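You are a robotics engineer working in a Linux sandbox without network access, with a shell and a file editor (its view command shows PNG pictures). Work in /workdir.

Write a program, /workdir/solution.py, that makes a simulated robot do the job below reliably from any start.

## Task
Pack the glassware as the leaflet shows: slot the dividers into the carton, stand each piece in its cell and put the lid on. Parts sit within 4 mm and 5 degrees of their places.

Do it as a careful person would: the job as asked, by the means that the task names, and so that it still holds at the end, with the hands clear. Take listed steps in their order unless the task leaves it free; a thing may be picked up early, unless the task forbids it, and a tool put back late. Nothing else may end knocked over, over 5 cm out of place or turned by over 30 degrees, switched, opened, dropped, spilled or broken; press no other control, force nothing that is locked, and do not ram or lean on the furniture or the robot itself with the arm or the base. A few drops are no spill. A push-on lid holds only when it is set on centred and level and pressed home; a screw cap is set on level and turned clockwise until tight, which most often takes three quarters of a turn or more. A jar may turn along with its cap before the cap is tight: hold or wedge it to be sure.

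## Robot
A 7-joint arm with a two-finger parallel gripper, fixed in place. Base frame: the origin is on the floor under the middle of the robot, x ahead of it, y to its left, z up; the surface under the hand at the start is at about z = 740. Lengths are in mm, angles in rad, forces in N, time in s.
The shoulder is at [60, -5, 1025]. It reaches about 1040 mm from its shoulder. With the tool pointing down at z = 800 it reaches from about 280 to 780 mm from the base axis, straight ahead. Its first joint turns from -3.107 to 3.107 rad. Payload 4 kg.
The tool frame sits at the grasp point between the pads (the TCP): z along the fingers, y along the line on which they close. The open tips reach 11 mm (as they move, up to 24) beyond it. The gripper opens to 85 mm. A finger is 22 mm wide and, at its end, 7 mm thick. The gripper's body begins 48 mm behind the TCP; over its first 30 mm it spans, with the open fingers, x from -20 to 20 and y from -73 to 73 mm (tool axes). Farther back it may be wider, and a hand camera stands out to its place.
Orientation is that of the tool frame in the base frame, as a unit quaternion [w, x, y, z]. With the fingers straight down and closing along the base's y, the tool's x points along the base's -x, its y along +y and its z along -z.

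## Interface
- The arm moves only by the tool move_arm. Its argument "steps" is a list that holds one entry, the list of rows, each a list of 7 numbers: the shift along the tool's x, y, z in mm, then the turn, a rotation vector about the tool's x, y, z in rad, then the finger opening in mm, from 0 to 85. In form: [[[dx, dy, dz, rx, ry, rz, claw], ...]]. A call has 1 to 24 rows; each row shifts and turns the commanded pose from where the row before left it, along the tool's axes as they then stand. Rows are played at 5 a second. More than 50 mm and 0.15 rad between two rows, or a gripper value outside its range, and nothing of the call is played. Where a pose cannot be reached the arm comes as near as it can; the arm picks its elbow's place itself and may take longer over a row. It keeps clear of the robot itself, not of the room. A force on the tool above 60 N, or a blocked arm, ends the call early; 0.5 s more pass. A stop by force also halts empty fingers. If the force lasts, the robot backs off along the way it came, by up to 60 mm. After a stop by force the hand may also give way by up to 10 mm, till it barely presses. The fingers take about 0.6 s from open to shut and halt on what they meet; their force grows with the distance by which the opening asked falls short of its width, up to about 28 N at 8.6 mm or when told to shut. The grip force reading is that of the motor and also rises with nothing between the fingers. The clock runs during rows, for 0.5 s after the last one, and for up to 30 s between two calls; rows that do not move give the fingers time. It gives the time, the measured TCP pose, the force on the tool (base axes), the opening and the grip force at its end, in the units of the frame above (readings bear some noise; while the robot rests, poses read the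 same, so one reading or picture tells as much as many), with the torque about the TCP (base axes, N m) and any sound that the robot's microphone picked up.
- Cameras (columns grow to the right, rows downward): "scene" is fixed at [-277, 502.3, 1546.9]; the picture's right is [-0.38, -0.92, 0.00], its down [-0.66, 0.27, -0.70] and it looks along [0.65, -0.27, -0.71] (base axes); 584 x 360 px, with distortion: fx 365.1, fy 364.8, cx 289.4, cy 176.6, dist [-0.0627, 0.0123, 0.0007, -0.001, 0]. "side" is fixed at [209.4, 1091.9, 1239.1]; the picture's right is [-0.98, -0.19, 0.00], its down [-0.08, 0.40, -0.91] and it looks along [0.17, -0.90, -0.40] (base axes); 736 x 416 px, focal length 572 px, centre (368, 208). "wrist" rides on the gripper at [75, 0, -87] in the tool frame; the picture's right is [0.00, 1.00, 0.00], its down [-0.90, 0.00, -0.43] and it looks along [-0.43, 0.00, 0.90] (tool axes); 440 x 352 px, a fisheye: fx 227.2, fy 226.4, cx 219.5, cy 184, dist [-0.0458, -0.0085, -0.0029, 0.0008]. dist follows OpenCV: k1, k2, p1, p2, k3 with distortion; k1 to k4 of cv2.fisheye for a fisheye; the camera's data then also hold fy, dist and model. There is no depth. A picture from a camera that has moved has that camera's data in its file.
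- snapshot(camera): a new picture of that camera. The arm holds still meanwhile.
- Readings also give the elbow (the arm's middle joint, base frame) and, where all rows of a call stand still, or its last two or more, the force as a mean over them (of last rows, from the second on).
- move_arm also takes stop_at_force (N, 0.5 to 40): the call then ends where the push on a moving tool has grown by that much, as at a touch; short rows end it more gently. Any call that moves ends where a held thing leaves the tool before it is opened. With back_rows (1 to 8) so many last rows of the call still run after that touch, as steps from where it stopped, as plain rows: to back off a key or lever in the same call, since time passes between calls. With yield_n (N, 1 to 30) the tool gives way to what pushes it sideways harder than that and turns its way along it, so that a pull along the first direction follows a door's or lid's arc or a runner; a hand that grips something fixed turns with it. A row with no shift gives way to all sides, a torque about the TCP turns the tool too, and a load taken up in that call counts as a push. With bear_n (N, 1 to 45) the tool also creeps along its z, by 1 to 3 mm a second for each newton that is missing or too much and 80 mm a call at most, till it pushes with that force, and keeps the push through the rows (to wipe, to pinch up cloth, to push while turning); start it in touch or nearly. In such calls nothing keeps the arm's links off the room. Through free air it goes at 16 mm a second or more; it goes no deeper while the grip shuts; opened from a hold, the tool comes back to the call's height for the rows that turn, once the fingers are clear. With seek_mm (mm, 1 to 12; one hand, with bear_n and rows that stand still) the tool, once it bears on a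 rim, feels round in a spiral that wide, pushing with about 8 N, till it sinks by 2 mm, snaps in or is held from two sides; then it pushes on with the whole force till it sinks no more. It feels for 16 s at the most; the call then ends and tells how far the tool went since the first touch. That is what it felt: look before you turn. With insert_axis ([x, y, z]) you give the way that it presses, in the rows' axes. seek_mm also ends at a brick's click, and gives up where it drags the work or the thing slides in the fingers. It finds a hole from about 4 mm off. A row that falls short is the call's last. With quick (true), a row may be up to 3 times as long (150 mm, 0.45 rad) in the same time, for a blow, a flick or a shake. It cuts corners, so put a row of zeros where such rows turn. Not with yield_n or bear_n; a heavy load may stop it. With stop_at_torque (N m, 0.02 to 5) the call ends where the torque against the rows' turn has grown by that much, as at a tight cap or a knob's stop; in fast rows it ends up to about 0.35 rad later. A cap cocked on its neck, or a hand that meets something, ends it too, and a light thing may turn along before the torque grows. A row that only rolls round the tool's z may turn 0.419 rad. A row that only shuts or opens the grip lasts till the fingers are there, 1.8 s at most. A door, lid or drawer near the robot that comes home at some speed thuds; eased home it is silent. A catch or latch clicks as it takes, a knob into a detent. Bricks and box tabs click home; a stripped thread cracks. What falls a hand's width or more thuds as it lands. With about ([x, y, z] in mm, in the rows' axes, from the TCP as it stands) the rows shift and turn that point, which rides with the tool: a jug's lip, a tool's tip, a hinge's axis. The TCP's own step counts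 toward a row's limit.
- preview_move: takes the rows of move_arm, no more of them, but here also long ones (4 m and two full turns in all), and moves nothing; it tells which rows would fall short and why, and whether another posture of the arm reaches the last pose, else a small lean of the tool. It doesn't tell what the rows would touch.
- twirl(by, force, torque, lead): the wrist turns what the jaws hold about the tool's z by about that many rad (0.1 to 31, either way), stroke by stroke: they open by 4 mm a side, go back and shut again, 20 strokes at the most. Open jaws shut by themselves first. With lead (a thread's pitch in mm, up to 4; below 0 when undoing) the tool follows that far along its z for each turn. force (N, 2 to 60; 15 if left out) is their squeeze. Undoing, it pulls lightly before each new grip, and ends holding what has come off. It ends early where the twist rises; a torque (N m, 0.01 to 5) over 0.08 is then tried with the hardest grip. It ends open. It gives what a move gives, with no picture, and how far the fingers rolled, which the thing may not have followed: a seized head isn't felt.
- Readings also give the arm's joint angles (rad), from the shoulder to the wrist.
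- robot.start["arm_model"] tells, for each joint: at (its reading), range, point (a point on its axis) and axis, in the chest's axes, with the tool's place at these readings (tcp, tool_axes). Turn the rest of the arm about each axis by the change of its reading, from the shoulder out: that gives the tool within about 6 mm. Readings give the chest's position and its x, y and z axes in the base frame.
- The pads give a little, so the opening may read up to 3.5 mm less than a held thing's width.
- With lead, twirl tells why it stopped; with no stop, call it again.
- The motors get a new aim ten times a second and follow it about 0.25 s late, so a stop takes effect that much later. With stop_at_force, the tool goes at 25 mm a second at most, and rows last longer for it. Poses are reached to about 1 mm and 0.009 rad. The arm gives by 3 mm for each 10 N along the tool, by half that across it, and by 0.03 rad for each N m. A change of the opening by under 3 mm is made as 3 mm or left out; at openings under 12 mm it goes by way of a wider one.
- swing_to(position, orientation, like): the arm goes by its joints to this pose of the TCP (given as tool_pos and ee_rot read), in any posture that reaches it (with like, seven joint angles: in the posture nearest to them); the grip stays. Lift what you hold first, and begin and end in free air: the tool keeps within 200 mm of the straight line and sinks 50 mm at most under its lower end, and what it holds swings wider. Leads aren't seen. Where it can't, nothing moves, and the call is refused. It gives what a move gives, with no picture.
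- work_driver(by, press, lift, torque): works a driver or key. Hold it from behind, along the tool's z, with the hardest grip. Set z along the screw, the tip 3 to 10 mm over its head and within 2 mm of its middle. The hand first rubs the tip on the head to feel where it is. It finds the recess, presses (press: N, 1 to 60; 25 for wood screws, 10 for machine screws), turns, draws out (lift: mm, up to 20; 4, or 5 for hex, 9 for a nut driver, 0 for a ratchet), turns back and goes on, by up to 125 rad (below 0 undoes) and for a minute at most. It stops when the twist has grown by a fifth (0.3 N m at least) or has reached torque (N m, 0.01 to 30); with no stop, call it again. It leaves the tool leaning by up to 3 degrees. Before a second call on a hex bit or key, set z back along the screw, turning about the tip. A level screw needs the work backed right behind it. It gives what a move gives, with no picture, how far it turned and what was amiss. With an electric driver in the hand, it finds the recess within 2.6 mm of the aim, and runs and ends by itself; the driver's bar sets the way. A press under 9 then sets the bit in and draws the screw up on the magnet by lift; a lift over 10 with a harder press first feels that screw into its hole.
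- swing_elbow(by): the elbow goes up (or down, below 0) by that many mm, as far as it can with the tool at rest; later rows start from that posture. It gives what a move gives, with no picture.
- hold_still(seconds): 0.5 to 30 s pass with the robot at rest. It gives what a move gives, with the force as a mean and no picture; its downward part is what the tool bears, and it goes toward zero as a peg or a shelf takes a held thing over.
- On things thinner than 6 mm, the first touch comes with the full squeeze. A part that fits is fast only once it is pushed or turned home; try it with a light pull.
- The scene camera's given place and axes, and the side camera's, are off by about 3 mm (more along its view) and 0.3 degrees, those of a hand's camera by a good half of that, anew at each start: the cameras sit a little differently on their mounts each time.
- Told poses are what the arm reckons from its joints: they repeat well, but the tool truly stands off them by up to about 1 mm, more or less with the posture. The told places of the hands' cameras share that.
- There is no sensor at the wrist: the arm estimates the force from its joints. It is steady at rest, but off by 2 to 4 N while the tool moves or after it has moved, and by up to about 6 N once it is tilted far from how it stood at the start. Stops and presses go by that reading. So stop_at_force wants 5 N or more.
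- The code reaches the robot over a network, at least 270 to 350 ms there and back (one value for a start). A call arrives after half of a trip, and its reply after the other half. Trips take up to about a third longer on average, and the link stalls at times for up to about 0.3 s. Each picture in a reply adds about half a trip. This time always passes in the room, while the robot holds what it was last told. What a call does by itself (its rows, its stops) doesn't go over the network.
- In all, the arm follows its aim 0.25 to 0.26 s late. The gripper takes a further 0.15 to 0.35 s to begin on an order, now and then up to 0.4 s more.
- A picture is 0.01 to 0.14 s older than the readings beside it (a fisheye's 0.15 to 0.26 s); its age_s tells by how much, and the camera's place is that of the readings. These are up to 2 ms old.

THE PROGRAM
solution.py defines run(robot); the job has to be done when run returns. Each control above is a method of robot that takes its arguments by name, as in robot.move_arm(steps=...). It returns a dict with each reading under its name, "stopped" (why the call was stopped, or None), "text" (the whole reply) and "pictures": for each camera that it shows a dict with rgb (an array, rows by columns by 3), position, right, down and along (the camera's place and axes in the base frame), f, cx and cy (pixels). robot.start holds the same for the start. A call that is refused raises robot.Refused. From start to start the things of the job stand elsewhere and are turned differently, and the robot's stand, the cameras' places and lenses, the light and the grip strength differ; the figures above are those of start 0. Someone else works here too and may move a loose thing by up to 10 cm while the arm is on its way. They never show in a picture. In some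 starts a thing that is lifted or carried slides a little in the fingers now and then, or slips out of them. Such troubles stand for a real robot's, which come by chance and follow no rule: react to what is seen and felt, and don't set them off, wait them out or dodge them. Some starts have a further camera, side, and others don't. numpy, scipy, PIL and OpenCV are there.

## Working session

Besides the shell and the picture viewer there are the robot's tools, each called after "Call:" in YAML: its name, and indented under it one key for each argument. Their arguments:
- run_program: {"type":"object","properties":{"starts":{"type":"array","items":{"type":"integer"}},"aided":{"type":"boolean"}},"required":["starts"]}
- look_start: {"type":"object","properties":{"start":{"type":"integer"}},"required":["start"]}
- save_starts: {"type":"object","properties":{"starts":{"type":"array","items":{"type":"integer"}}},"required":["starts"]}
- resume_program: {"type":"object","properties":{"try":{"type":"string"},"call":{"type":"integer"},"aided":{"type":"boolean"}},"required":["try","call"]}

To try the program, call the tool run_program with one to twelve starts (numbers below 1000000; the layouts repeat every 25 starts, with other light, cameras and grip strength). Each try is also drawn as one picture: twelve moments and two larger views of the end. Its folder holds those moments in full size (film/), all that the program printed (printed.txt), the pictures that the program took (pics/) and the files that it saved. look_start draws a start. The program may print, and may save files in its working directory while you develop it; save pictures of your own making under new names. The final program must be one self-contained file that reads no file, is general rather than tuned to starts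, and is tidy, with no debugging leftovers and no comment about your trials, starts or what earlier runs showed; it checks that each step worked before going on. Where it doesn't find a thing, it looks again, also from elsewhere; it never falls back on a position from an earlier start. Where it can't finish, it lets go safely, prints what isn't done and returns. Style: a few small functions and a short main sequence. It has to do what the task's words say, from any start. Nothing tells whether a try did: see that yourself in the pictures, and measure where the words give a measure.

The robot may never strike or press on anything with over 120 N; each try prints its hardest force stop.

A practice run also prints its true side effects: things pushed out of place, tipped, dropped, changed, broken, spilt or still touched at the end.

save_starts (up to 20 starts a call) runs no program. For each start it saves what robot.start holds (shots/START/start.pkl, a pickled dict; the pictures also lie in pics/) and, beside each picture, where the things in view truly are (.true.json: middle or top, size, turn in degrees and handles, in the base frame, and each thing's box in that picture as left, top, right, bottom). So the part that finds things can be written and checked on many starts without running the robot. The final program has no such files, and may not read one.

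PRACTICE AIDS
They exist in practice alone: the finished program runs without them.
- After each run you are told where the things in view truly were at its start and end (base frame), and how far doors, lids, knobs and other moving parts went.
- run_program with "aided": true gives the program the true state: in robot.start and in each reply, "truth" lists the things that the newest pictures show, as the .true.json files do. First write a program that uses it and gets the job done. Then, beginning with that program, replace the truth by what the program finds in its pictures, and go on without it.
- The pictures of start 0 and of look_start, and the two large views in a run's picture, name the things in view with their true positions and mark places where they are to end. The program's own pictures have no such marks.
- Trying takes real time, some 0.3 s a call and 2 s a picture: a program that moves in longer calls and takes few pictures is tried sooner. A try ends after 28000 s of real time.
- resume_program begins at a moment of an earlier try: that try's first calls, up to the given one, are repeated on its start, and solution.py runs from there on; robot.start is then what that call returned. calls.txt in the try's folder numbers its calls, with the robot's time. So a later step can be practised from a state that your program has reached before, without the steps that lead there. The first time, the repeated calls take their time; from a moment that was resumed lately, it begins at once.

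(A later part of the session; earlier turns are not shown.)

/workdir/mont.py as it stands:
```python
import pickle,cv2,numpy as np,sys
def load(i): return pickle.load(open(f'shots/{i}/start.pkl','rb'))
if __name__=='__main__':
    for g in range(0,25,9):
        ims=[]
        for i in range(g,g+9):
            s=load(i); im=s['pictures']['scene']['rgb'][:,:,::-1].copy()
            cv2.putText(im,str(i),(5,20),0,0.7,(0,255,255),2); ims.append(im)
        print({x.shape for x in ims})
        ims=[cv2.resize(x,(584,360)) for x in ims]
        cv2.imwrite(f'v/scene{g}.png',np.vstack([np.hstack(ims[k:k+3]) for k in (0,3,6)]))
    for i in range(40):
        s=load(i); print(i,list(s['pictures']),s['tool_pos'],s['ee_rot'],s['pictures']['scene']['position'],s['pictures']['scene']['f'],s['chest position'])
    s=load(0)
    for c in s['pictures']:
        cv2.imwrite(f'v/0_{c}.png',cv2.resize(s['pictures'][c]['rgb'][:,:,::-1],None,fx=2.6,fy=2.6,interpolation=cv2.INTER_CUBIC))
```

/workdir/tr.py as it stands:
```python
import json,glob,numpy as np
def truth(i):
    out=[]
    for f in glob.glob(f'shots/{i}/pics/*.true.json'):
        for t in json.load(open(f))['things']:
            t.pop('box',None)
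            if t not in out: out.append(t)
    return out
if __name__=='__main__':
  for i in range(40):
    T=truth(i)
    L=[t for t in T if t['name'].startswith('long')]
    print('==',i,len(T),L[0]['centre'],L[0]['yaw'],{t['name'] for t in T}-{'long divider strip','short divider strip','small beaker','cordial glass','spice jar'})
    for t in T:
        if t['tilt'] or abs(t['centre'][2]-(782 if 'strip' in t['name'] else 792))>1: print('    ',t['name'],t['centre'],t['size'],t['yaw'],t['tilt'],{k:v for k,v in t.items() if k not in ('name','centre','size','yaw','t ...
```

```bash
cd /workdir; ls runs/004_start0 runs/004_start0/*/; cat runs/004_start0/calls.txt; head -c 6000 runs/004_start0/printed.txt
```

```text
runs/004_start0:
calls.txt
film
film.png
log.pkl
pics
printed.txt
solution.py

runs/004_start0/film/:
00_0s.png
01_6s.png
02_6s.png
03_11s.png
04_11s.png
05_16s.png
06_16s.png
07_21s.png
08_21s.png
09_28s.png
10_28s.png
11_28s.png

runs/004_start0/pics/:
000_scene.json
000_scene.png
000_side.json
000_side.png
000_wrist.json
000_wrist.png
002_wrist.json
002_wrist.png
004_wrist.json
004_wrist.png
007_wrist.json
007_wrist.png
009_wrist.json
009_wrist.png
012_wrist.json
012_wrist.png
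014_wrist.json
014_wrist.png
017_wrist.json
017_wrist.png
019_wrist.json
019_wrist.png
022_wrist.json
022_wrist.png
024_wrist.json
024_wrist.png
027_wrist.json
027_wrist.png
1 1.9 s move_arm
2 2.2 s snapshot
3 3.5 s move_arm
4 4.0 s snapshot
5 5.6 s move_arm
6 5.8 s snapshot
7 7.5 s move_arm
8 7.8 s snapshot
9 10.6 s move_arm
10 10.9 s snapshot
11 13.2 s move_arm
12 13.5 s snapshot
13 15.9 s move_arm
14 16.2 s snapshot
15 17.9 s move_arm
16 18.2 s snapshot
17 21.4 s move_arm
18 21.7 s snapshot
19 22.9 s move_arm
20 23.2 s snapshot
21 27.5 s move_arm
22 27.8 s snapshot
['Refused', 'start']
[{'name': 'long divider strip', 'centre': [389.0, 148.0, 782.0], 'size': [235.0, 3.0, 56.0], 'yaw': -45.0, 'tilt': 0, 'foot_top_z': [754.0, 810.0]}, {'name': 'long divider strip', 'centre': [417.0, 177.0, 782.0], 'size': [235.0, 3.0, 56.0], 'yaw': -45.0, 'tilt': 0, 'foot_top_z': [754.0, 810.0]}, {'name': 'short divider strip', 'centre': [583.0, -60.0, 782.0], 'size': [178.0, 3.0, 56.0], 'yaw': -45.0, 'tilt': 0, 'foot_top_z': [754.0, 810.0]}, {'name': 'short divider strip', 'centre': [608.0, -35.0, 782.0], 'size': [178.0, 3.0, 56.0], 'yaw': -45.0, 'tilt': 0, 'foot_top_z': [754.0, 810.0]}, {'name': 'short divider strip', 'centre': [633.0, -11.0, 782.0], 'size': [178.0, 3.0, 56.0], 'yaw': -45.0, 'tilt': 0, 'foot_top_z': [754.0, 810.0]}, {'name': 'small beaker', 'centre': [262.0, 297.0, 792.0], 'size': [46.0, 46.0, 76.0], 'yaw': -45.0, 'tilt': 0, 'foot_top_z': [754.0, 830.0]}, {'name': 'small beaker', 'centre': [318.0, 354.0, 792.0], 'size': [46.0, 46.0, 76.0], 'yaw': -45.0, 'tilt': 0, 'foot_top_z': [754.0, 830.0]}, {'name': 'small beaker', 'centre': [375.0, 410.0, 792.0], 'size': [46.0, 46.0, 76.0], 'yaw': -45.0, 'tilt': 0, 'foot_top_z': [754.0, 830.0]}, {'name': 'small beaker', 'centre':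 [431.0, 467.0, 792.0], 'size': [46.0, 46.0, 76.0], 'yaw': -45.0, 'tilt': 0, 'foot_top_z': [754.0, 830.0]}, {'name': 'cordial glass', 'centre': [93.0, 454.0, 792.0], 'size': [46.0, 46.0, 76.0], 'yaw': 172.0, 'tilt': 0, 'foot_top_z': [754.0, 830.0]}, {'name': 'cordial glass', 'centre': [262.0, 410.0, 792.0], 'size': [46.0, 46.0, 76.0], 'yaw': -45.0, 'tilt': 0, 'foot_top_z': [754.0, 830.0]}, {'name': 'cordial glass', 'centre': [318.0, 467.0, 792.0], 'size': [46.0, 46.0, 76.0], 'yaw': -45.0, 'tilt': 0, 'foot_top_z': [754.0, 830.0]}, {'name': 'cordial glass', 'centre': [375.0, 523.0, 792.0], 'size': [46.0, 46.0, 76.0], 'yaw': -45.0, 'tilt': 0, 'foot_top_z': [754.0, 830.0]}, {'name': 'spice jar', 'centre': [148.0, 410.0, 792.0], 'size': [44.0, 44.0, 76.0], 'yaw': -45.0, 'tilt': 0, 'foot_top_z': [754.0, 830.0]}, {'name': 'spice jar', 'centre': [205.0, 467.0, 792.0], 'size': [44.0, 44.0, 76.0], 'yaw': -45.0, 'tilt': 0, 'foot_top_z': [754.0, 830.0]}, {'name': 'spice jar', 'centre': [255.0, 535.0, 792.0], 'size': [44.0, 44.0, 76.0], 'yaw': -87.0, 'tilt': 0, 'foot_top_z': [754.0, 830.0]}]
time: 1.9
tool_pos: [495.5, 254.1, 1050.5]
ee_rot: [-0.001, -0.382, 0.924, 0.001]
wrist_force: [0.3, 2.4, -2.2]
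moment: [-0.44, -0.14, 0.08]
grip_width: 85.3
grip_force: 0.2
joint angles: [0.08, 0.609, -0.859, 1.197, 0.445, 1.524, 3.063]
elbow: [297.1, 11.1, 1372.9]
joints allow a turn about the tool's z of: [6.283, -0.349]
chest position: [-0.1, 0.0, 1024.7]
chest axes: [[1.0, 0.0, 0.0], [0.0, 1.0, 0.0], [0.0, 0.0, 1.0]] []
err [0.435 0.035 0.5  ] [-0.00261352  0.00108255  0.00135522]
taken
time: 3.5
tool_pos: [530.6, 289.9, 1000.2]
ee_rot: [-0.002, -0.38, 0.925, 0.0]
wrist_force: [1.3, 1.7, -0.4]
moment: [-0.29, 0.04, -0.06]
grip_width: 85.3
grip_force: 0.1
joint angles: [0.18, 0.745, -0.808, 1.114, 0.513, 1.477, 3.033]
elbow: [339.1, 43.3, 1337.0]
joints allow a turn about the tool's z of: [6.283, -0.175]
chest position: [-0.1, 0.0, 1024.7]
chest axes: [[1.0, 0.0, 0.0], [0.0, 1.0, 0.0], [0.0, 0.0, 1.0]] []
err [0.18 0.48 0.2 ] [-0.00153071  0.00369547  0.00581583]
taken
time: 5.6
tool_pos: [530.5, 290.1, 1000.1]
ee_rot: [0.185, -0.376, 0.905, 0.073]
wrist_force: [-1.3, 0.8, -0.3]
moment: [-0.26, -0.27, -0.1]
grip_width: 85.3
grip_force: 0.1
joint angles: [-0.199, 0.618, -1.129, 1.613, 0.705, 0.901, 2.841]
elbow: [293.0, -56.0, 1371.1]
joints allow a turn about the tool's z of: [6.283, -0.524]
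chest position: [-0.1, 0.0, 1024.7]
chest axes: [[1.0, 0.0, 0.0], [0.0, 1.0, 0.0], [0.0, 0.0, 1.0]] []
err [0.08 0.68 0.1 ] [ 0.00615564 -0.00038768 -0.00339098]
taken
time: 7.5
tool_pos: [502.0, 403.1, 999.7]
ee_rot: [0.092, -0.38, 0.92, 0.038]
wrist_force: [1.2, -0.7, -0.5]
moment: [-0.09, 0.02, 0.01]
grip_width: 85.3
grip_force: 0.2
joint angles: [0.269, 0.773, -0.99, 1.199, 0.703, 1.29, 2.742]
elbow: [342.0, 68.9, 1329.9]
joints allow a turn about the tool's z of: [6.283, -0.349]
chest position: [-0.1, 0.0, 1024.7]
chest axes: [[1.0, 0.0001, 0.0], [-0.0001, 1.0, 0.0], [0.0, 0.0, 1.0]] []
err [-0.136  0.544 -0.3  ] [0.00039635 0.00066269 0.00195858]
taken
time: 10.6
tool_pos: [642.7, 262.0, 1000.3]
ee_rot: [0.093, -0.381, 0.919, 0.038]
wrist_force: [-0.6, 0.9, -1.2]
moment: [-0.21, -0.25, -0.05]
grip_width: 85.3
grip_force: 0.1
joint angles: [-0.038, 0.96, -1.227, 0.984, 0.901, 1.459, 3.06]
elbow: [401.1, -23.1, 1270.8]
joints allow a turn about the tool's z of: [6.283, 0.0]
chest position: [-0.1, 0.0, 1024.7]
chest axes: [[1.0, 0.0, 0.0], [0.0, 1.0, 0.0], [0.0, 0.0, 1.0]] []
err [-0.856  0.864  0.3  ] [ 0.00089724 -0.00128378 -0.00071727]
taken
time: 13.2
tool_pos: [573.7, 331.8, 930.5]
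ee_rot: [0.092, -0.38, 0.92, 0.039]
wrist_force: [-0.7, 0.4, 0.4]
moment: [-0.27, -0.1, -0.07]
grip_width: 85.3
grip_force: 0.1
joint angles: [0.038, 0.96, -1.171, 1.271, 0.935, 1.248, 2.779]
elbow: [401.1, 4.0, 1270.7]
joints allow a turn about the tool's z of: [6.283, -0.349]
chest position: [-0.1, 0.0, 1024.7]
chest axes: [[1.0, 0.0, 0.0], [0.0, 1.0, 0.0], [0.0, 0.0, 1.0]] []
err [ 0.854 -0.046  0.5  ] [-1.44147358e-03 -9.85753354e-05  2.14290397e-03]
taken
time: 15.9
tool_pos: [509.1, 268.9, 899.6]
ee_rot: [0.002, -0.383, 0.924, 0.0]
wrist_force: [1.3, -0.6, 1.1]
moment: [0.0, 0.15, 0.01]
grip_width: 85.3
grip_force: 0.0
joint angles: [-0.026, 0.946, -1.173, 1.428, 0.878, 1.339, 2.738]
elbow: [397.0, -18.0, 1276.1]
joints allow a turn about the tool's z of: [6.283, -0.349]
chest position: [-0.1, 0.0, 1024.7]
chest axes: [[1.0, 0.0, 0.0], [0.0, 1.0, 0.0], [0.0, 0.0, 1.0]] []
err [-0.107  0.693 -0.4  ] [ 0.00153038 -0.00369465 -0.00049262]
taken
time: 17.9
tool_pos: [388.0, 147.9, 899.5]
ee_rot: [0.002, -0.383, 0.924, -0.001]
wrist_force: [1.7, -1.3, 0.6]
moment: [0.15, 0.24, -0.03]
grip_width: 85.3
grip_force: 0.0
joint angles: [-0
```

View /workdir/runs/004_start0/film.png

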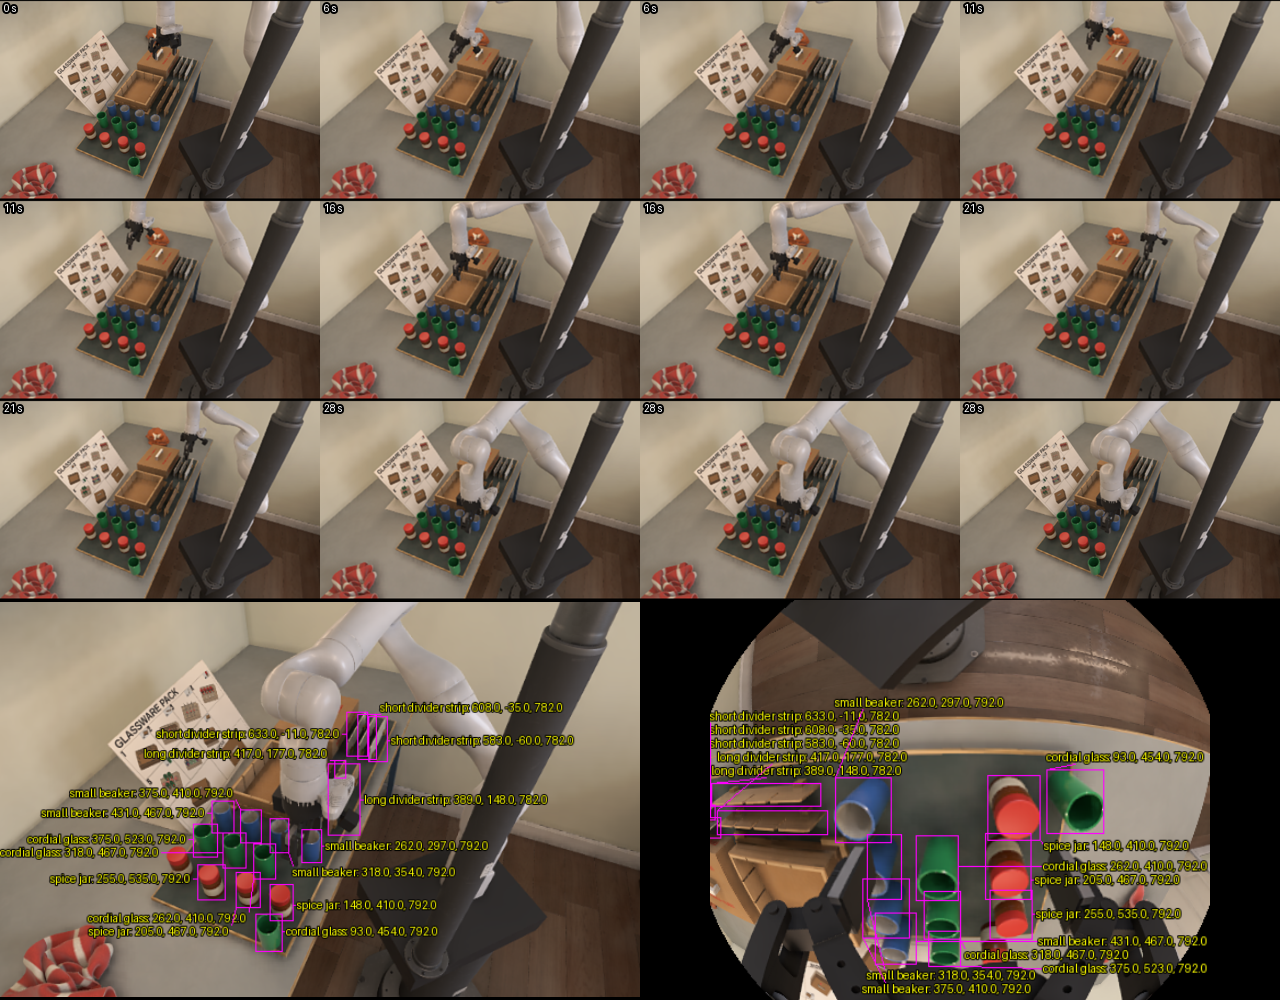

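```bash
cd /workdir; cat > m.py <<'E'
import sys,cv2,numpy as np
def mont(files,out,cols=3,sc=1.4,rot=False):
    ims=[]
    for f in files:
        im=cv2.imread(f) if isinstance(f,str) else f
        if rot: im=im[::-1,::-1].copy()
        im=cv2.resize(im,None,fx=sc,fy=sc,interpolation=cv2.INTER_CUBIC)
        if isinstance(f,str): cv2.putText(im,f.split('/')[-1][:-4],(3,16),0,0.55,(0,255,255),1)
        ims.append(im)
    h=max(i.shape[0] for i in ims);w=max(i.shape[1] for i in ims)
    ims=[cv2.copyMakeBorder(i,0,h-i.shape[0],0,w-i.shape[1],0) for i in ims]
    while len(ims)%cols: ims.append(ims[0]*0)
    cv2.imwrite(out,np.vstack([np.hstack(ims[k:k+cols]) for k in range(0,len(ims),cols)]))
if __name__=='__main__':
    mont(sys.argv[4:],sys.argv[1],int(sys.argv[2]),float(sys.argv[3]))
E
cd runs/004_start0/pics; python3 /workdir/m.py /workdir/v/a.png 3 1.4 002_wrist.png 004_wrist.png 007_wrist.png 009_wrist.png 014_wrist.png 017_wrist.png 019_wrist.png 022_wrist.png 027_wrist.png
```

```text
(no output)
```

View /workdir/v/a.png

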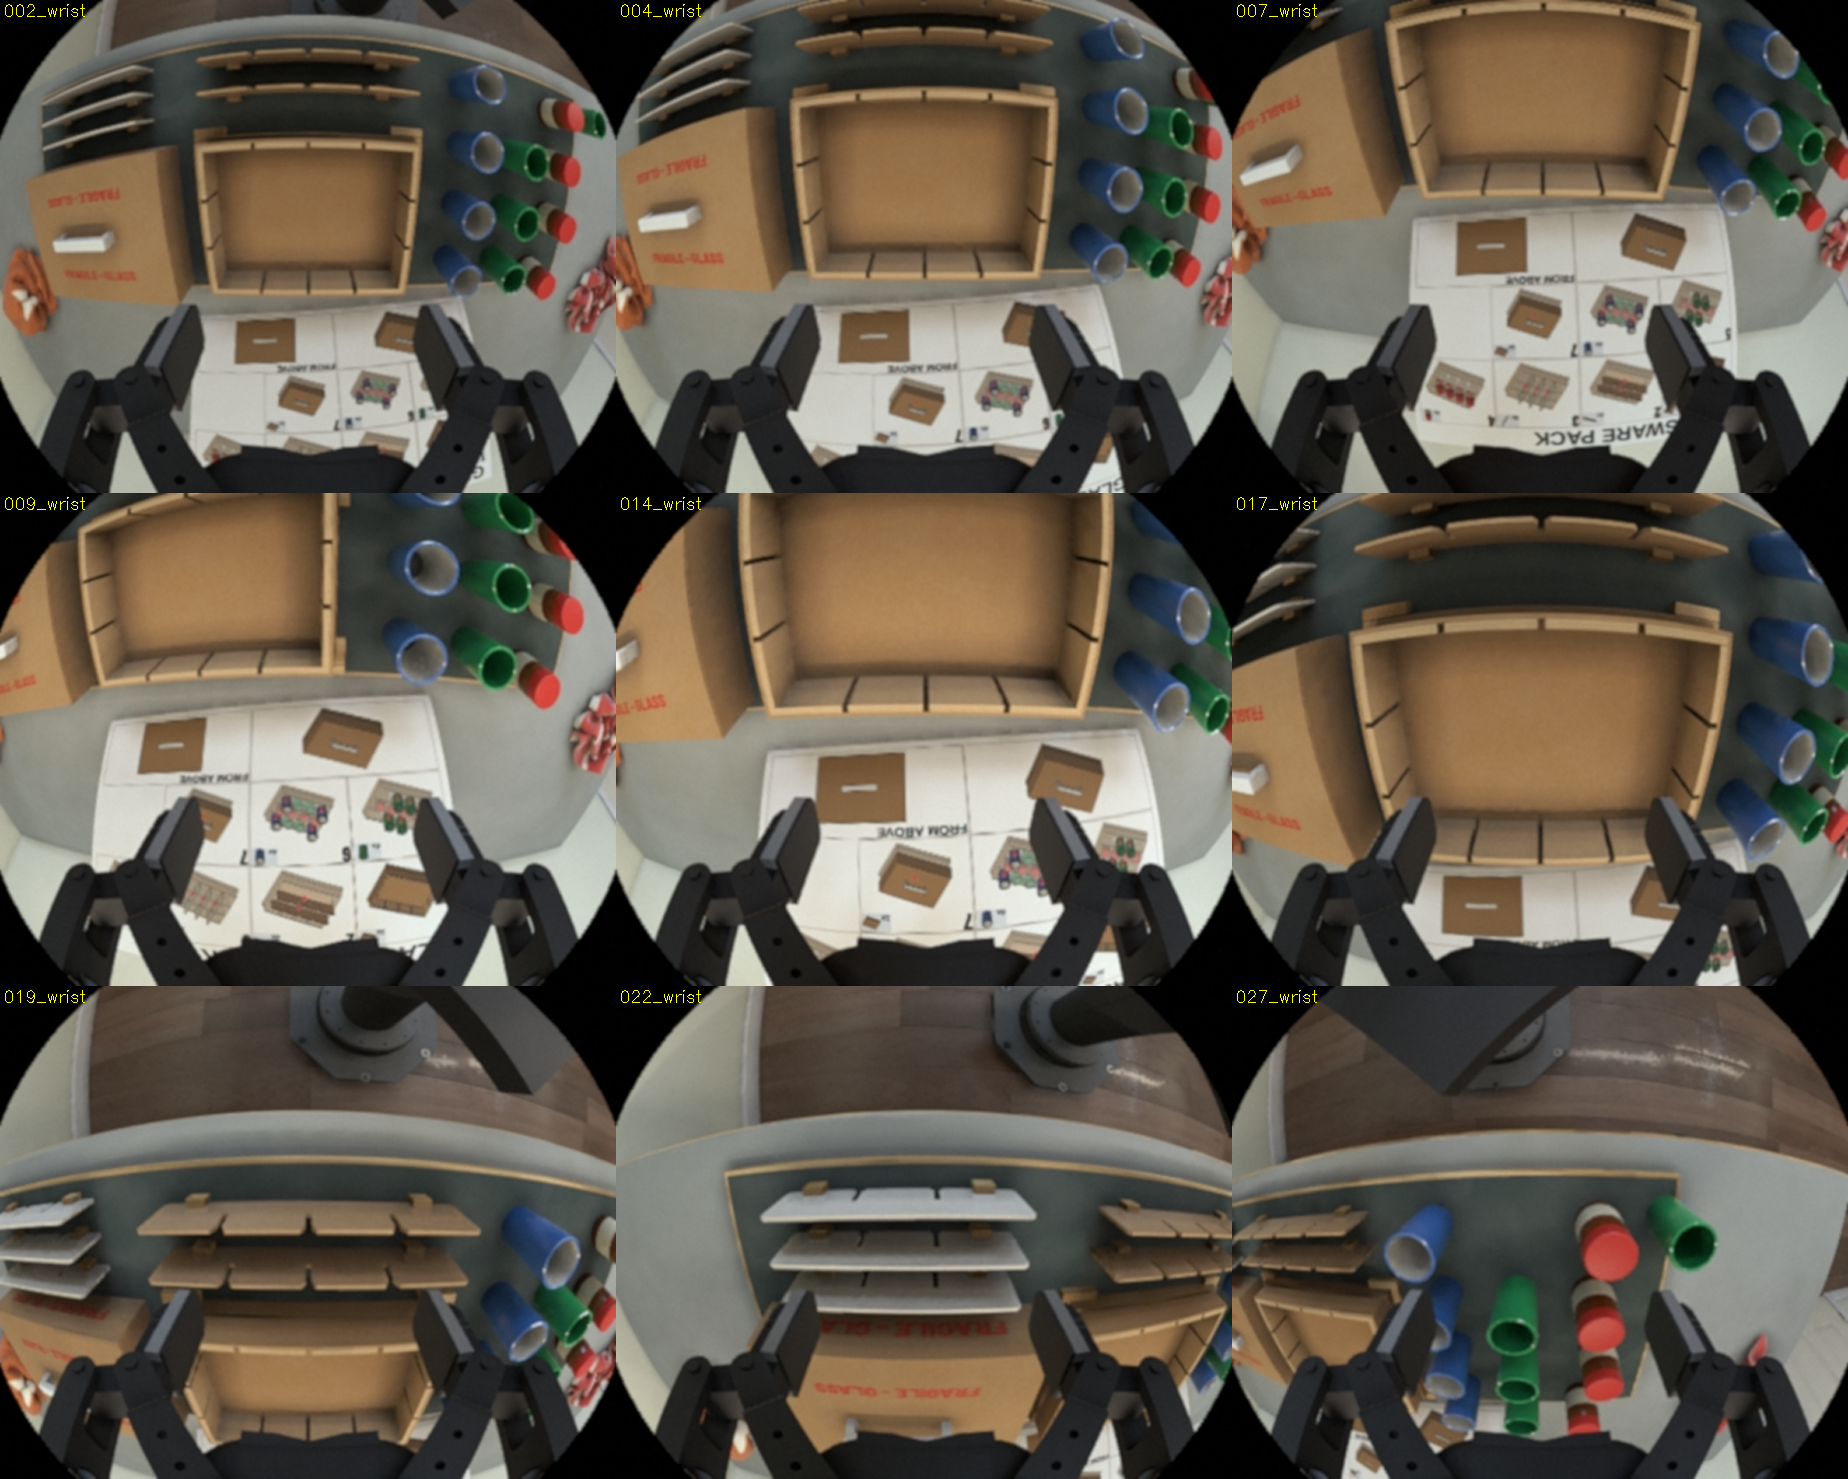

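```bash
cd /workdir; cat > geo.py <<'E'
import numpy as np, cv2
from scipy.spatial.transform import Rotation as Rot
from scipy.optimize import least_squares
def Rq(q): return Rot.from_quat([q[1],q[2],q[3],q[0]]).as_matrix()
def qR(R):
    q=Rot.from_matrix(R).as_quat(); return [float(q[3]),float(q[0]),float(q[1]),float(q[2])]
def project(cam,P):
    P=np.asarray(P,float); d=P-cam['position']
    x,y,z=d@cam['right'],d@cam['down'],d@cam['along']
    k=cam.get('dist'); m=cam.get('model')
    if m=='fisheye':
        r=np.hypot(x,y)+1e-9; t=np.arctan2(r,z); t2=t*t
        s=t*(1+t2*(k[0]+t2*(k[1]+t2*(k[2]+t2*k[3]))))/r
        a,b=x*s,y*s
    else:
        z=np.maximum(z,1); a,b=x/z,y/z
        if k is not None:
            r2=np.minimum(a*a+b*b,2); s=1+r2*(k[0]+r2*(k[1]+r2*k[4]))
            a,b=a*s+2*k[2]*a*b+k[3]*(r2+2*a*a),b*s+k[2]*(r2+2*b*b)+2*k[3]*a*b
    return np.stack([cam['cx']+cam['f']*a,cam['cy']+cam.get('fy',cam['f'])*b],-1)
def ray(cam,px):
    px=np.asarray(px,float); a=(px[...,0]-cam['cx'])/cam['f']; b=(px[...,1]-cam['cy'])/cam.get('fy',cam['f'])
    k=cam.get('dist'); m=cam.get('model')
    if m=='fisheye':
        r=np.hypot(a,b)+1e-9; t=r.copy()
        for _ in range(12):
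            t2=t*t; t=r/(1+t2*(k[0]+t2*(k[1]+t2*(k[2]+t2*k[3]))))
        x,y,z=a/r*np.sin(t),b/r*np.sin(t),np.cos(t)
    else:
        x,y=a,b
        if k is not None:
            for _ in range(12):
                r2=x*x+y*y; s=1+r2*(k[0]+r2*(k[1]+r2*k[4]))
                x,y=(a-2*k[2]*x*y-k[3]*(r2+2*x*x))/s,(b-k[2]*(r2+2*y*y)-2*k[3]*x*y)/s
        z=np.ones_like(x)
    d=x[...,None]*cam['right']+y[...,None]*cam['down']+z[...,None]*cam['along']
    return d/np.linalg.norm(d,axis=-1,keepdims=True)
def warp(cam,P):
    q=project(cam,P).astype(np.float32)
    return cv2.remap(cam['rgb'],q[...,0],q[...,1],cv2.INTER_CUBIC)
def kitframe(o,yaw):
    a=np.radians(yaw); u=np.array([np.cos(a),np.sin(a),0]); v=np.array([-u[1],u[0],0]); o=np.array([o[0],o[1],0.])
    return lambda U,V,Z: o+np.asarray(U,float)[...,None]*u+np.asarray(V,float)[...,None]*v+np.asarray(Z,float)[...,None]*np.array([0,0,1.])
def ortho(cam,K,u0,u1,v0,v1,z,s=1.,grid=0):
    U,V=np.meshgrid(np.arange(u0,u1,1/s),np.arange(v1,v0,-1/s))
    im=warp(cam,K(U,V,z+0*U))[:,:,::-1].copy()
    if grid:
        for g in range(int(np.ceil(u0/grid))*grid,u1,grid):
            x=int(round((g-u0)*s)); cv2.line(im,(x,0),(x,8),(0,255,255)); cv2.putText(im,str(g),(x-10,20),0,0.35,(0,255,255))
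            for h in range(int(np.ceil(v0/grid))*grid,v1,grid): cv2.circle(im,(x,int(round((v1-h)*s))),1,(255,255,0),-1)
        for g in range(int(np.ceil(v0/grid))*grid,v1,grid):
            y=int(round((v1-g)*s)); cv2.line(im,(0,y),(8,y),(0,255,255)); cv2.putText(im,str(g),(10,y+3),0,0.35,(0,255,255))
    return im
class Kin:
    def __init__(s,start):
        m=start['arm_model']; c=np.array(start['chest position'])
        s.q0=np.array(m['at']); s.pt=np.array(m['point'])+c; s.ax=np.array(m['axis']); s.ax/=np.linalg.norm(s.ax,axis=1)[:,None]
        s.lim=np.array(m['range']); s.p0=np.array(m['tcp'])+c; s.R0=Rq(start['ee_rot'])
    def fk(s,q):
        R=np.eye(3);t=np.zeros(3);A=[];P=[]
        for i,Ri in enumerate(Rot.from_rotvec(s.ax*(q-s.q0)[:,None]).as_matrix()):
            A.append(R@s.ax[i]);P.append(R@s.pt[i]+t)
            t=t+R@(s.pt[i]-Ri@s.pt[i]);R=R@Ri
        p=R@s.p0+t;A=np.array(A);P=np.array(P)
        return p,R@s.R0,np.vstack([np.cross(A,p-P).T,300*A.T])
    def ik(s,p,R,q=None):
        b=np.arctan2(p[1]-s.pt[0][1],p[0]-s.pt[0][0])
        if q is None:
            y=np.arctan2(R[1,1],R[0,1])-np.pi/2
            q=np.array([b,0.7,0,1.3,0,1.1,(np.pi/2+y-b+np.pi)%(2*np.pi)-np.pi])
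        for _ in range(60):
            q=np.clip(q,s.lim[:,0]+.05,s.lim[:,1]-.05)
            pp,RR,J=s.fk(q); e=np.r_[p-pp,300*Rot.from_matrix(R@RR.T).as_rotvec()]
            if np.linalg.norm(e)<.3: break
            d=J.T@np.linalg.solve(J@J.T+100*np.eye(6),e)
            q=q+d*min(1,.3/np.abs(d).max())
        return q,np.linalg.norm(e)
def down(yaw,tilt=0):
    R=Rot.from_euler('z',yaw).as_matrix()@np.diag([-1.,1,-1])
    return R@Rot.from_euler('y',tilt).as_matrix()
E
cat > t1.py <<'E'
from geo import *
import pickle,m
from mont import load
from tr import truth
L=pickle.load(open('runs/004_start0/log.pkl','rb'))
s=load(0); k=Kin(s)
for r in L:
    p,R,J=k.fk(np.array(r['joint angles'])); print(np.round(p-r['tool_pos'],1), k.ik(np.array(r['tool_pos']),Rq(r['ee_rot']))[0].round(2))
print(L[0].keys())
K=kitframe((388.9,148.5),-45)
ims=[]
for i in range(25):
    s=load(i); t=[t for t in truth(i) if t['name'].startswith('long')][0]
    im=ortho(s['pictures']['scene'],kitframe(t['centre'],t['yaw']),-150,560,-80,480,825,0.55,100)
    cv2.putText(im,str(i),(30,40),0,0.7,(255,255,255),2); ims.append(im)
m.mont(ims,'v/a.png',5,1)
E
python3 t1.py
```

```text
Traceback (most recent call last):
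  File "/workdir/t1.py", line 8, in <module>
    p,R,J=k.fk(np.array(r['joint angles'])); print(np.round(p-r['tool_pos'],1), k.ik(np.array(r['tool_pos']),Rq(r['ee_rot']))[0].round(2))
                        ~^^^^^^^^^^^^^^^^
KeyError: 'joint angles'
```

View /workdir/v/a.png

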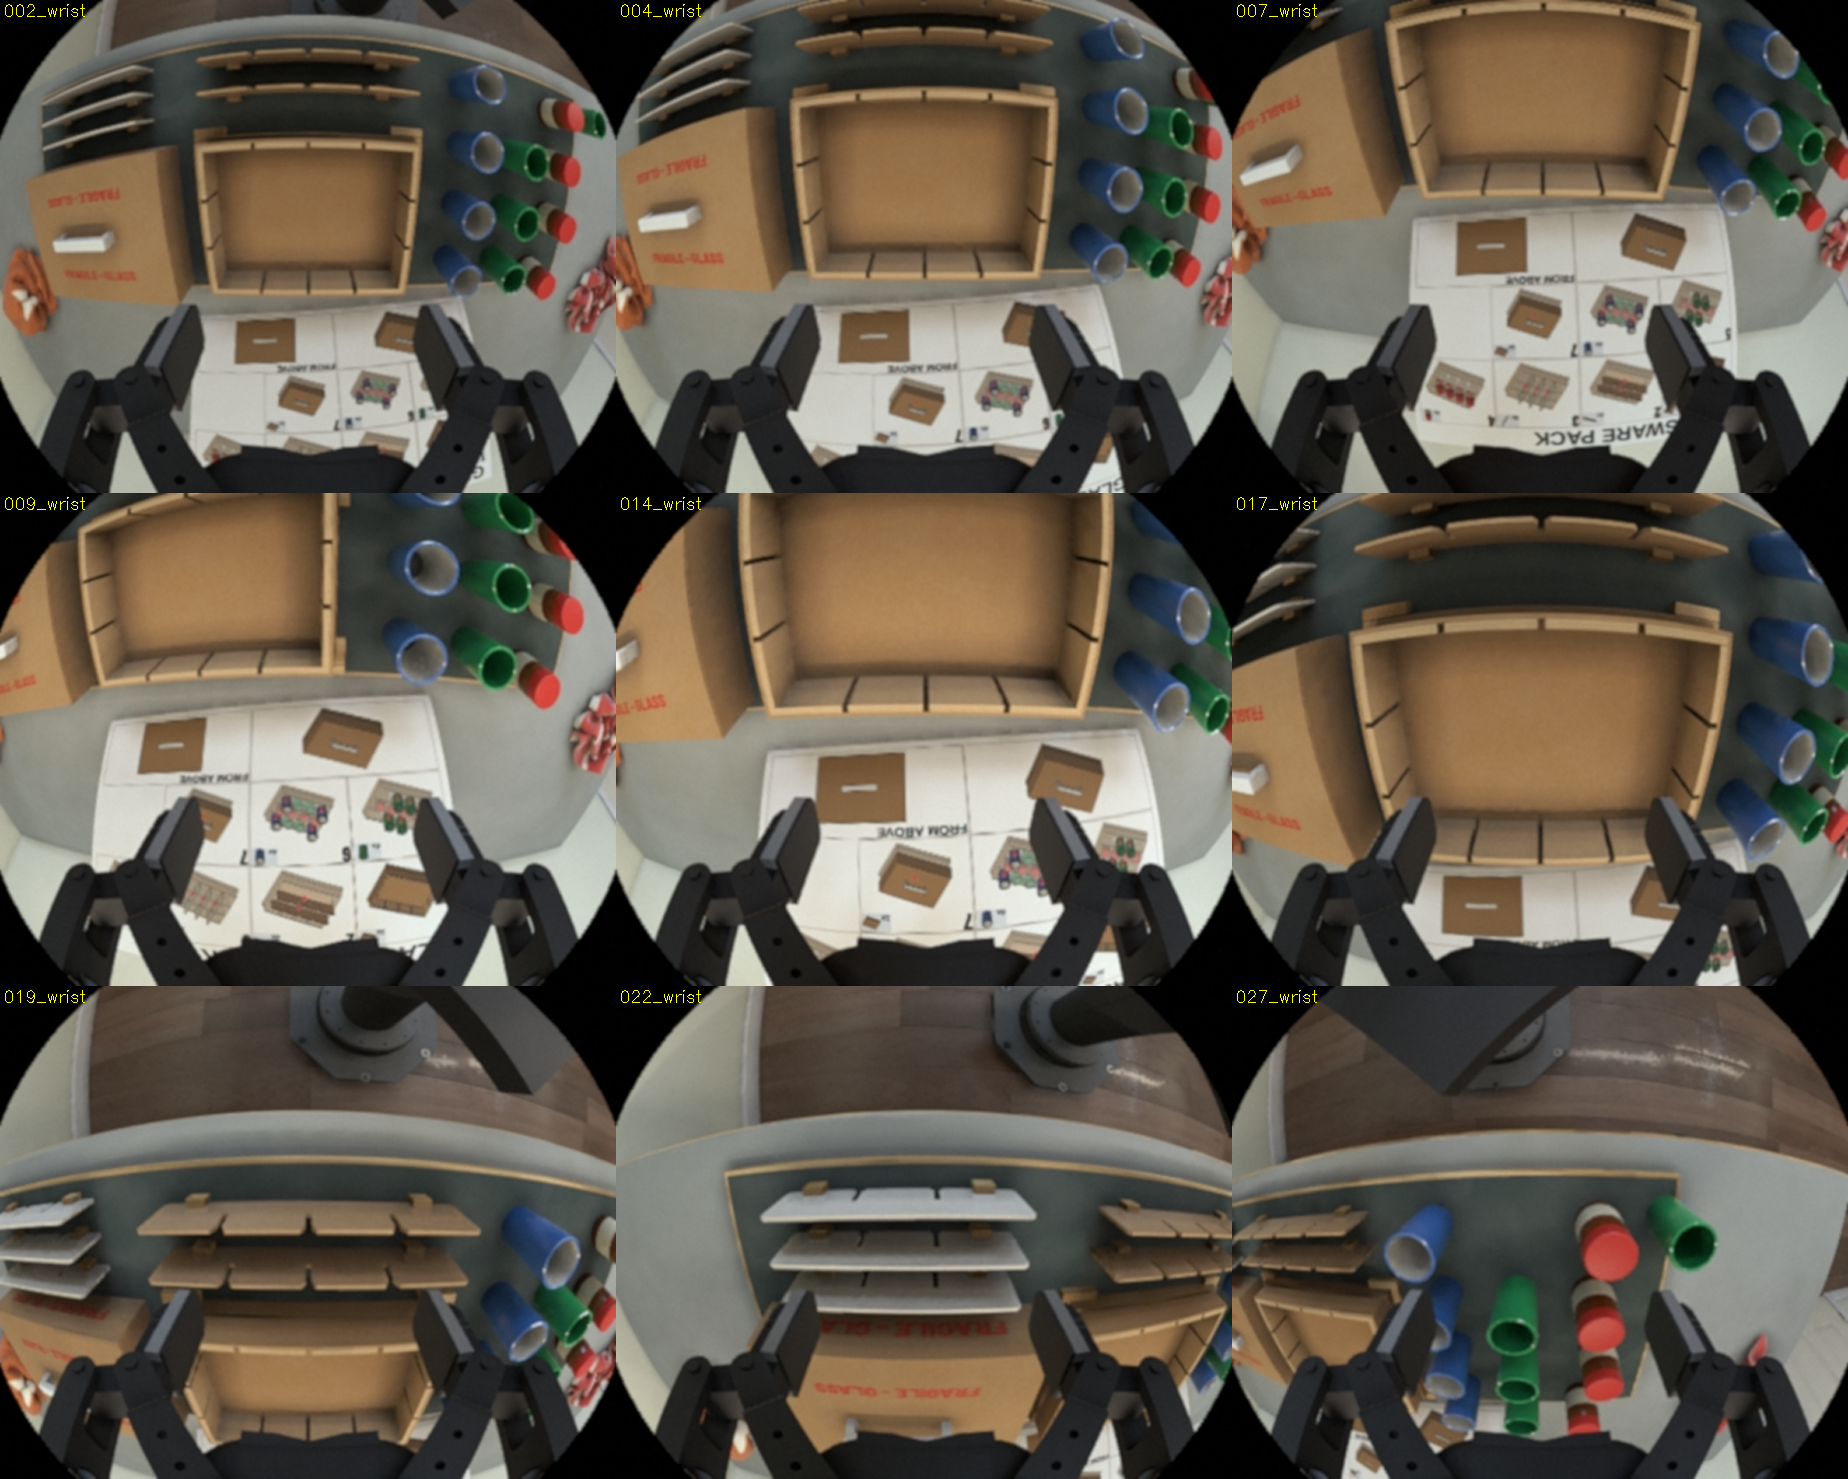

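```bash
cd /workdir; cat > t1.py <<'E'
from geo import *
import pickle,m
from mont import load
from tr import truth
L=pickle.load(open('runs/004_start0/log.pkl','rb'))
s=load(0); k=Kin(s)
print(L[0].keys())
print(k.fk(np.array([0.384, 0.859, -1.651, 1.888, 0.869, 1.429, 1.669]))[0],[159.1, 345.8, 954.0])
for y in (0,1,2,3,-1,-2): print(y,k.ik(np.array([500,0,900.]),down(y)))
ims=[]
for i in range(25):
    s=load(i); t=[t for t in truth(i) if t['name'].startswith('long')][0]
    im=ortho(s['pictures']['scene'],kitframe(t['centre'],t['yaw']),-150,560,-80,480,825,0.5,100)
    cv2.putText(im,str(i),(30,40),0,0.7,(255,255,255),2); ims.append(im)
m.mont(ims,'v/a.png',5,1)
E
python3 t1.py
```

```text
dict_keys(['stopped', 'text', 'taken', 'truth', 'pictures'])
[158.49002124 345.64605272 953.67547044] [159.1, 345.8, 954.0]
0 (array([-0.29231658,  0.51048897, -0.42182934,  1.74169833,  0.2505468 ,
        0.94237404,  2.91110012]), np.float64(0.2241485415690024))
1 (array([-0.68337808,  1.36817319, -1.89983906,  1.72752907,  1.30968115,
        1.85599404,  3.02512922]), np.float64(6.495157496443852))
2 (array([-0.29260021,  0.51038118, -0.42201726,  1.74193355,  0.25033898,
        0.94179925, -1.37188978]), np.float64(0.2257657856409578))
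3 (array([-0.29278666,  0.51046481, -0.42217598,  1.74183233,  0.25010299,
        0.94197303, -0.37168177]), np.float64(0.22635044780800154))
-1 (array([-0.2924801 ,  0.51058126, -0.42197283,  1.74157814,  0.25032761,
        0.9425941 ,  1.91129229]), np.float64(0.2245968049053339))
-2 (array([-0.29271451,  0.51058483, -0.42214923,  1.74161909,  0.25009623,
        0.94244992,  0.91150149]), np.float64(0.22564666229433314))
```

View /workdir/v/a.png

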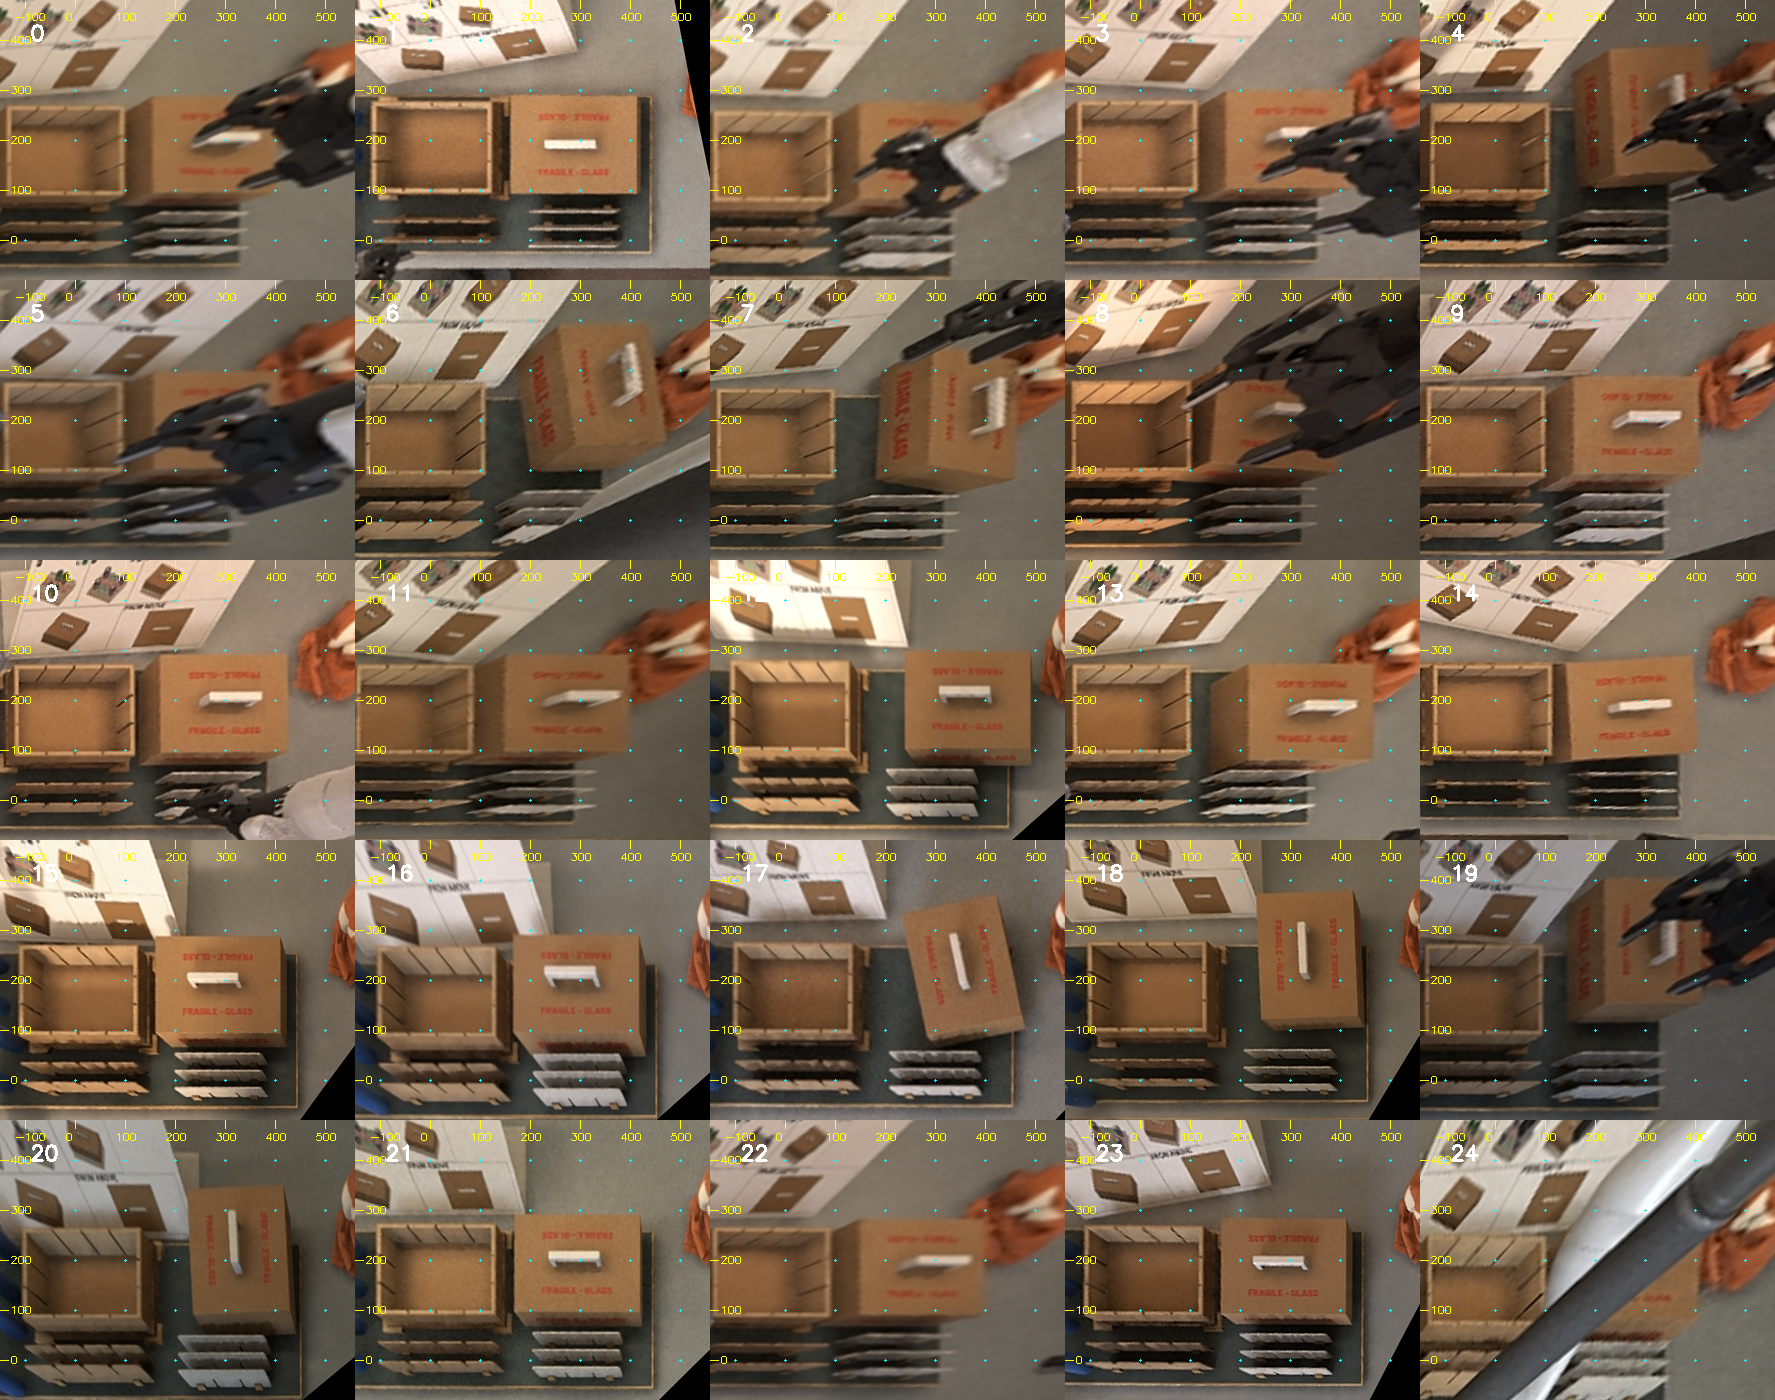

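```bash
cd /workdir; sed -i 's|q=np.array(\[b,0.7,0,1.3,0,1.1,(np.pi/2+y-b+np.pi)%(2\*np.pi)-np.pi\])|q=np.array([b,0.7,0,1.3,0,1.1,(y-b)%(2*np.pi)-np.pi])|' geo.py; grep -n "0.7,0,1.3" geo.py
cat > arm.py <<'E'
import pickle
class Arm:
    def __init__(s,robot):
        s.r=robot; s.last=robot.start; s.g=85; s.log=[]; s.k=Kin(robot.start) if 'arm_model' in robot.start else None
        s.sync()
    def sync(s): s.p=np.array(s.last['tool_pos']); s.R=Rq(s.last['ee_rot'])
    def rep(s,tag,p,R):
        l=s.last
        print(tag,'t',l['time'],'err',np.round(np.array(l['tool_pos'])-p,1),np.round(Rot.from_matrix(R.T@Rq(l['ee_rot'])).as_rotvec(),4),'F',l['wrist_force'],'M',l['moment'],'w',l['grip_width'],l['grip_force'],'q',l['joint angles'],l['stopped'] or '',[x for x in l['text'].split('\n') if not x.startswith(('time','tool_pos','ee_rot','wrist_f','moment','grip_','joint','elbow','chest'))])
    def swing(s,p,R):
        q,e=s.k.ik(np.array(p,float),R)
        try: s.last=s.r.swing_to(position=[float(x) for x in p],orientation=qR(R),like=[float(x) for x in q])
        except s.r.Refused as ex: print('refused',ex,q,e); return False
        s.p=np.array(p,float);s.R=R; s.rep('swing',p,R); print('   like',q.round(2),round(e,1)); return True
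    def go(s,p,R,g=None,step=45,**k):
        if g is not None: s.g=g
        p=np.array(p,float)
        rv=Rot.from_matrix(s.R.T@R).as_rotvec()
        n=int(max(1,np.ceil(np.linalg.norm(p-s.p)/step),np.ceil(np.linalg.norm(rv)/0.14)))
        rows=[];Rc=s.R
        for i in range(n):
            rows.append([*(Rc.T@(p-s.p)/n),*(rv/n),s.g]); Rc=Rc@Rot.from_rotvec(rv/n).as_matrix()
        for i in range(0,n,24):
            s.last=s.r.move_arm(steps=[[[float(x) for x in r] for r in rows[i:i+24]]],**k)
        s.p=p;s.R=R; s.rep('go',p,R)
    def snap(s,c='wrist'):
        r=s.r.snapshot(camera=c); pic=dict(r['pictures'][c]); pic['tool_pos']=s.last['tool_pos'];pic['ee_rot']=s.last['ee_rot'];pic['q']=s.last['joint angles'];pic['truth']=r.get('truth'); s.log.append(pic); return pic
    def save(s): pickle.dump(s.log,open('log.pkl','wb'))
E
cat > x.py <<'E'
def run(robot):
    a=Arm(robot)
    K=kitframe((388.9,148.5),-45)
    T=lambda d,t=0: down(np.radians(-45+d+180),t)   # d: direction of tool x in the kit frame
    def view(P,d,t=0,sw=True):
        (a.swing if sw else a.go)(K(*P),T(d,t)); a.snap()
    view((0,100,1050),90)
    view((0,250,1000),90,0.5)
    view((0,290,960),90,0.4,0)
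    view((80,330,970),90,0.4,0)
    view((-80,330,970),90,0.4,0)
    view((0,380,1010),90,0.5,0)
    view((0,200,1000),90,0,0)
    view((0,160,900),90,0,0)
    view((0,180,860),90,0,0)
    view((0,180,900),0)
    view((0,180,860),0,0,0)
    view((-50,180,860),0,0,0)
    view((0,180,900),180)
    view((0,180,860),180,0,0)
    view((0,180,930),135)
    view((0,180,930),45)
    view((0,0,880),0)
    view((0,-30,880),90)
    view((0,-20,850),90,0.6,0)
    view((0,0,900),90,0,0)
    view((285,-10,900),0)
    view((285,-40,900),90)
    view((285,-30,850),90,0.6,0)
    view((285,100,1000),90,0,0)
    view((285,150,930),90,0,0)
    view((250,180,930),0)
    view((150,180,950),0,0.5,0)
    a.save()
E
cat geo.py arm.py x.py > solution.py
```

```text
70:            q=np.array([b,0.7,0,1.3,0,1.1,(y-b)%(2*np.pi)-np.pi])
```

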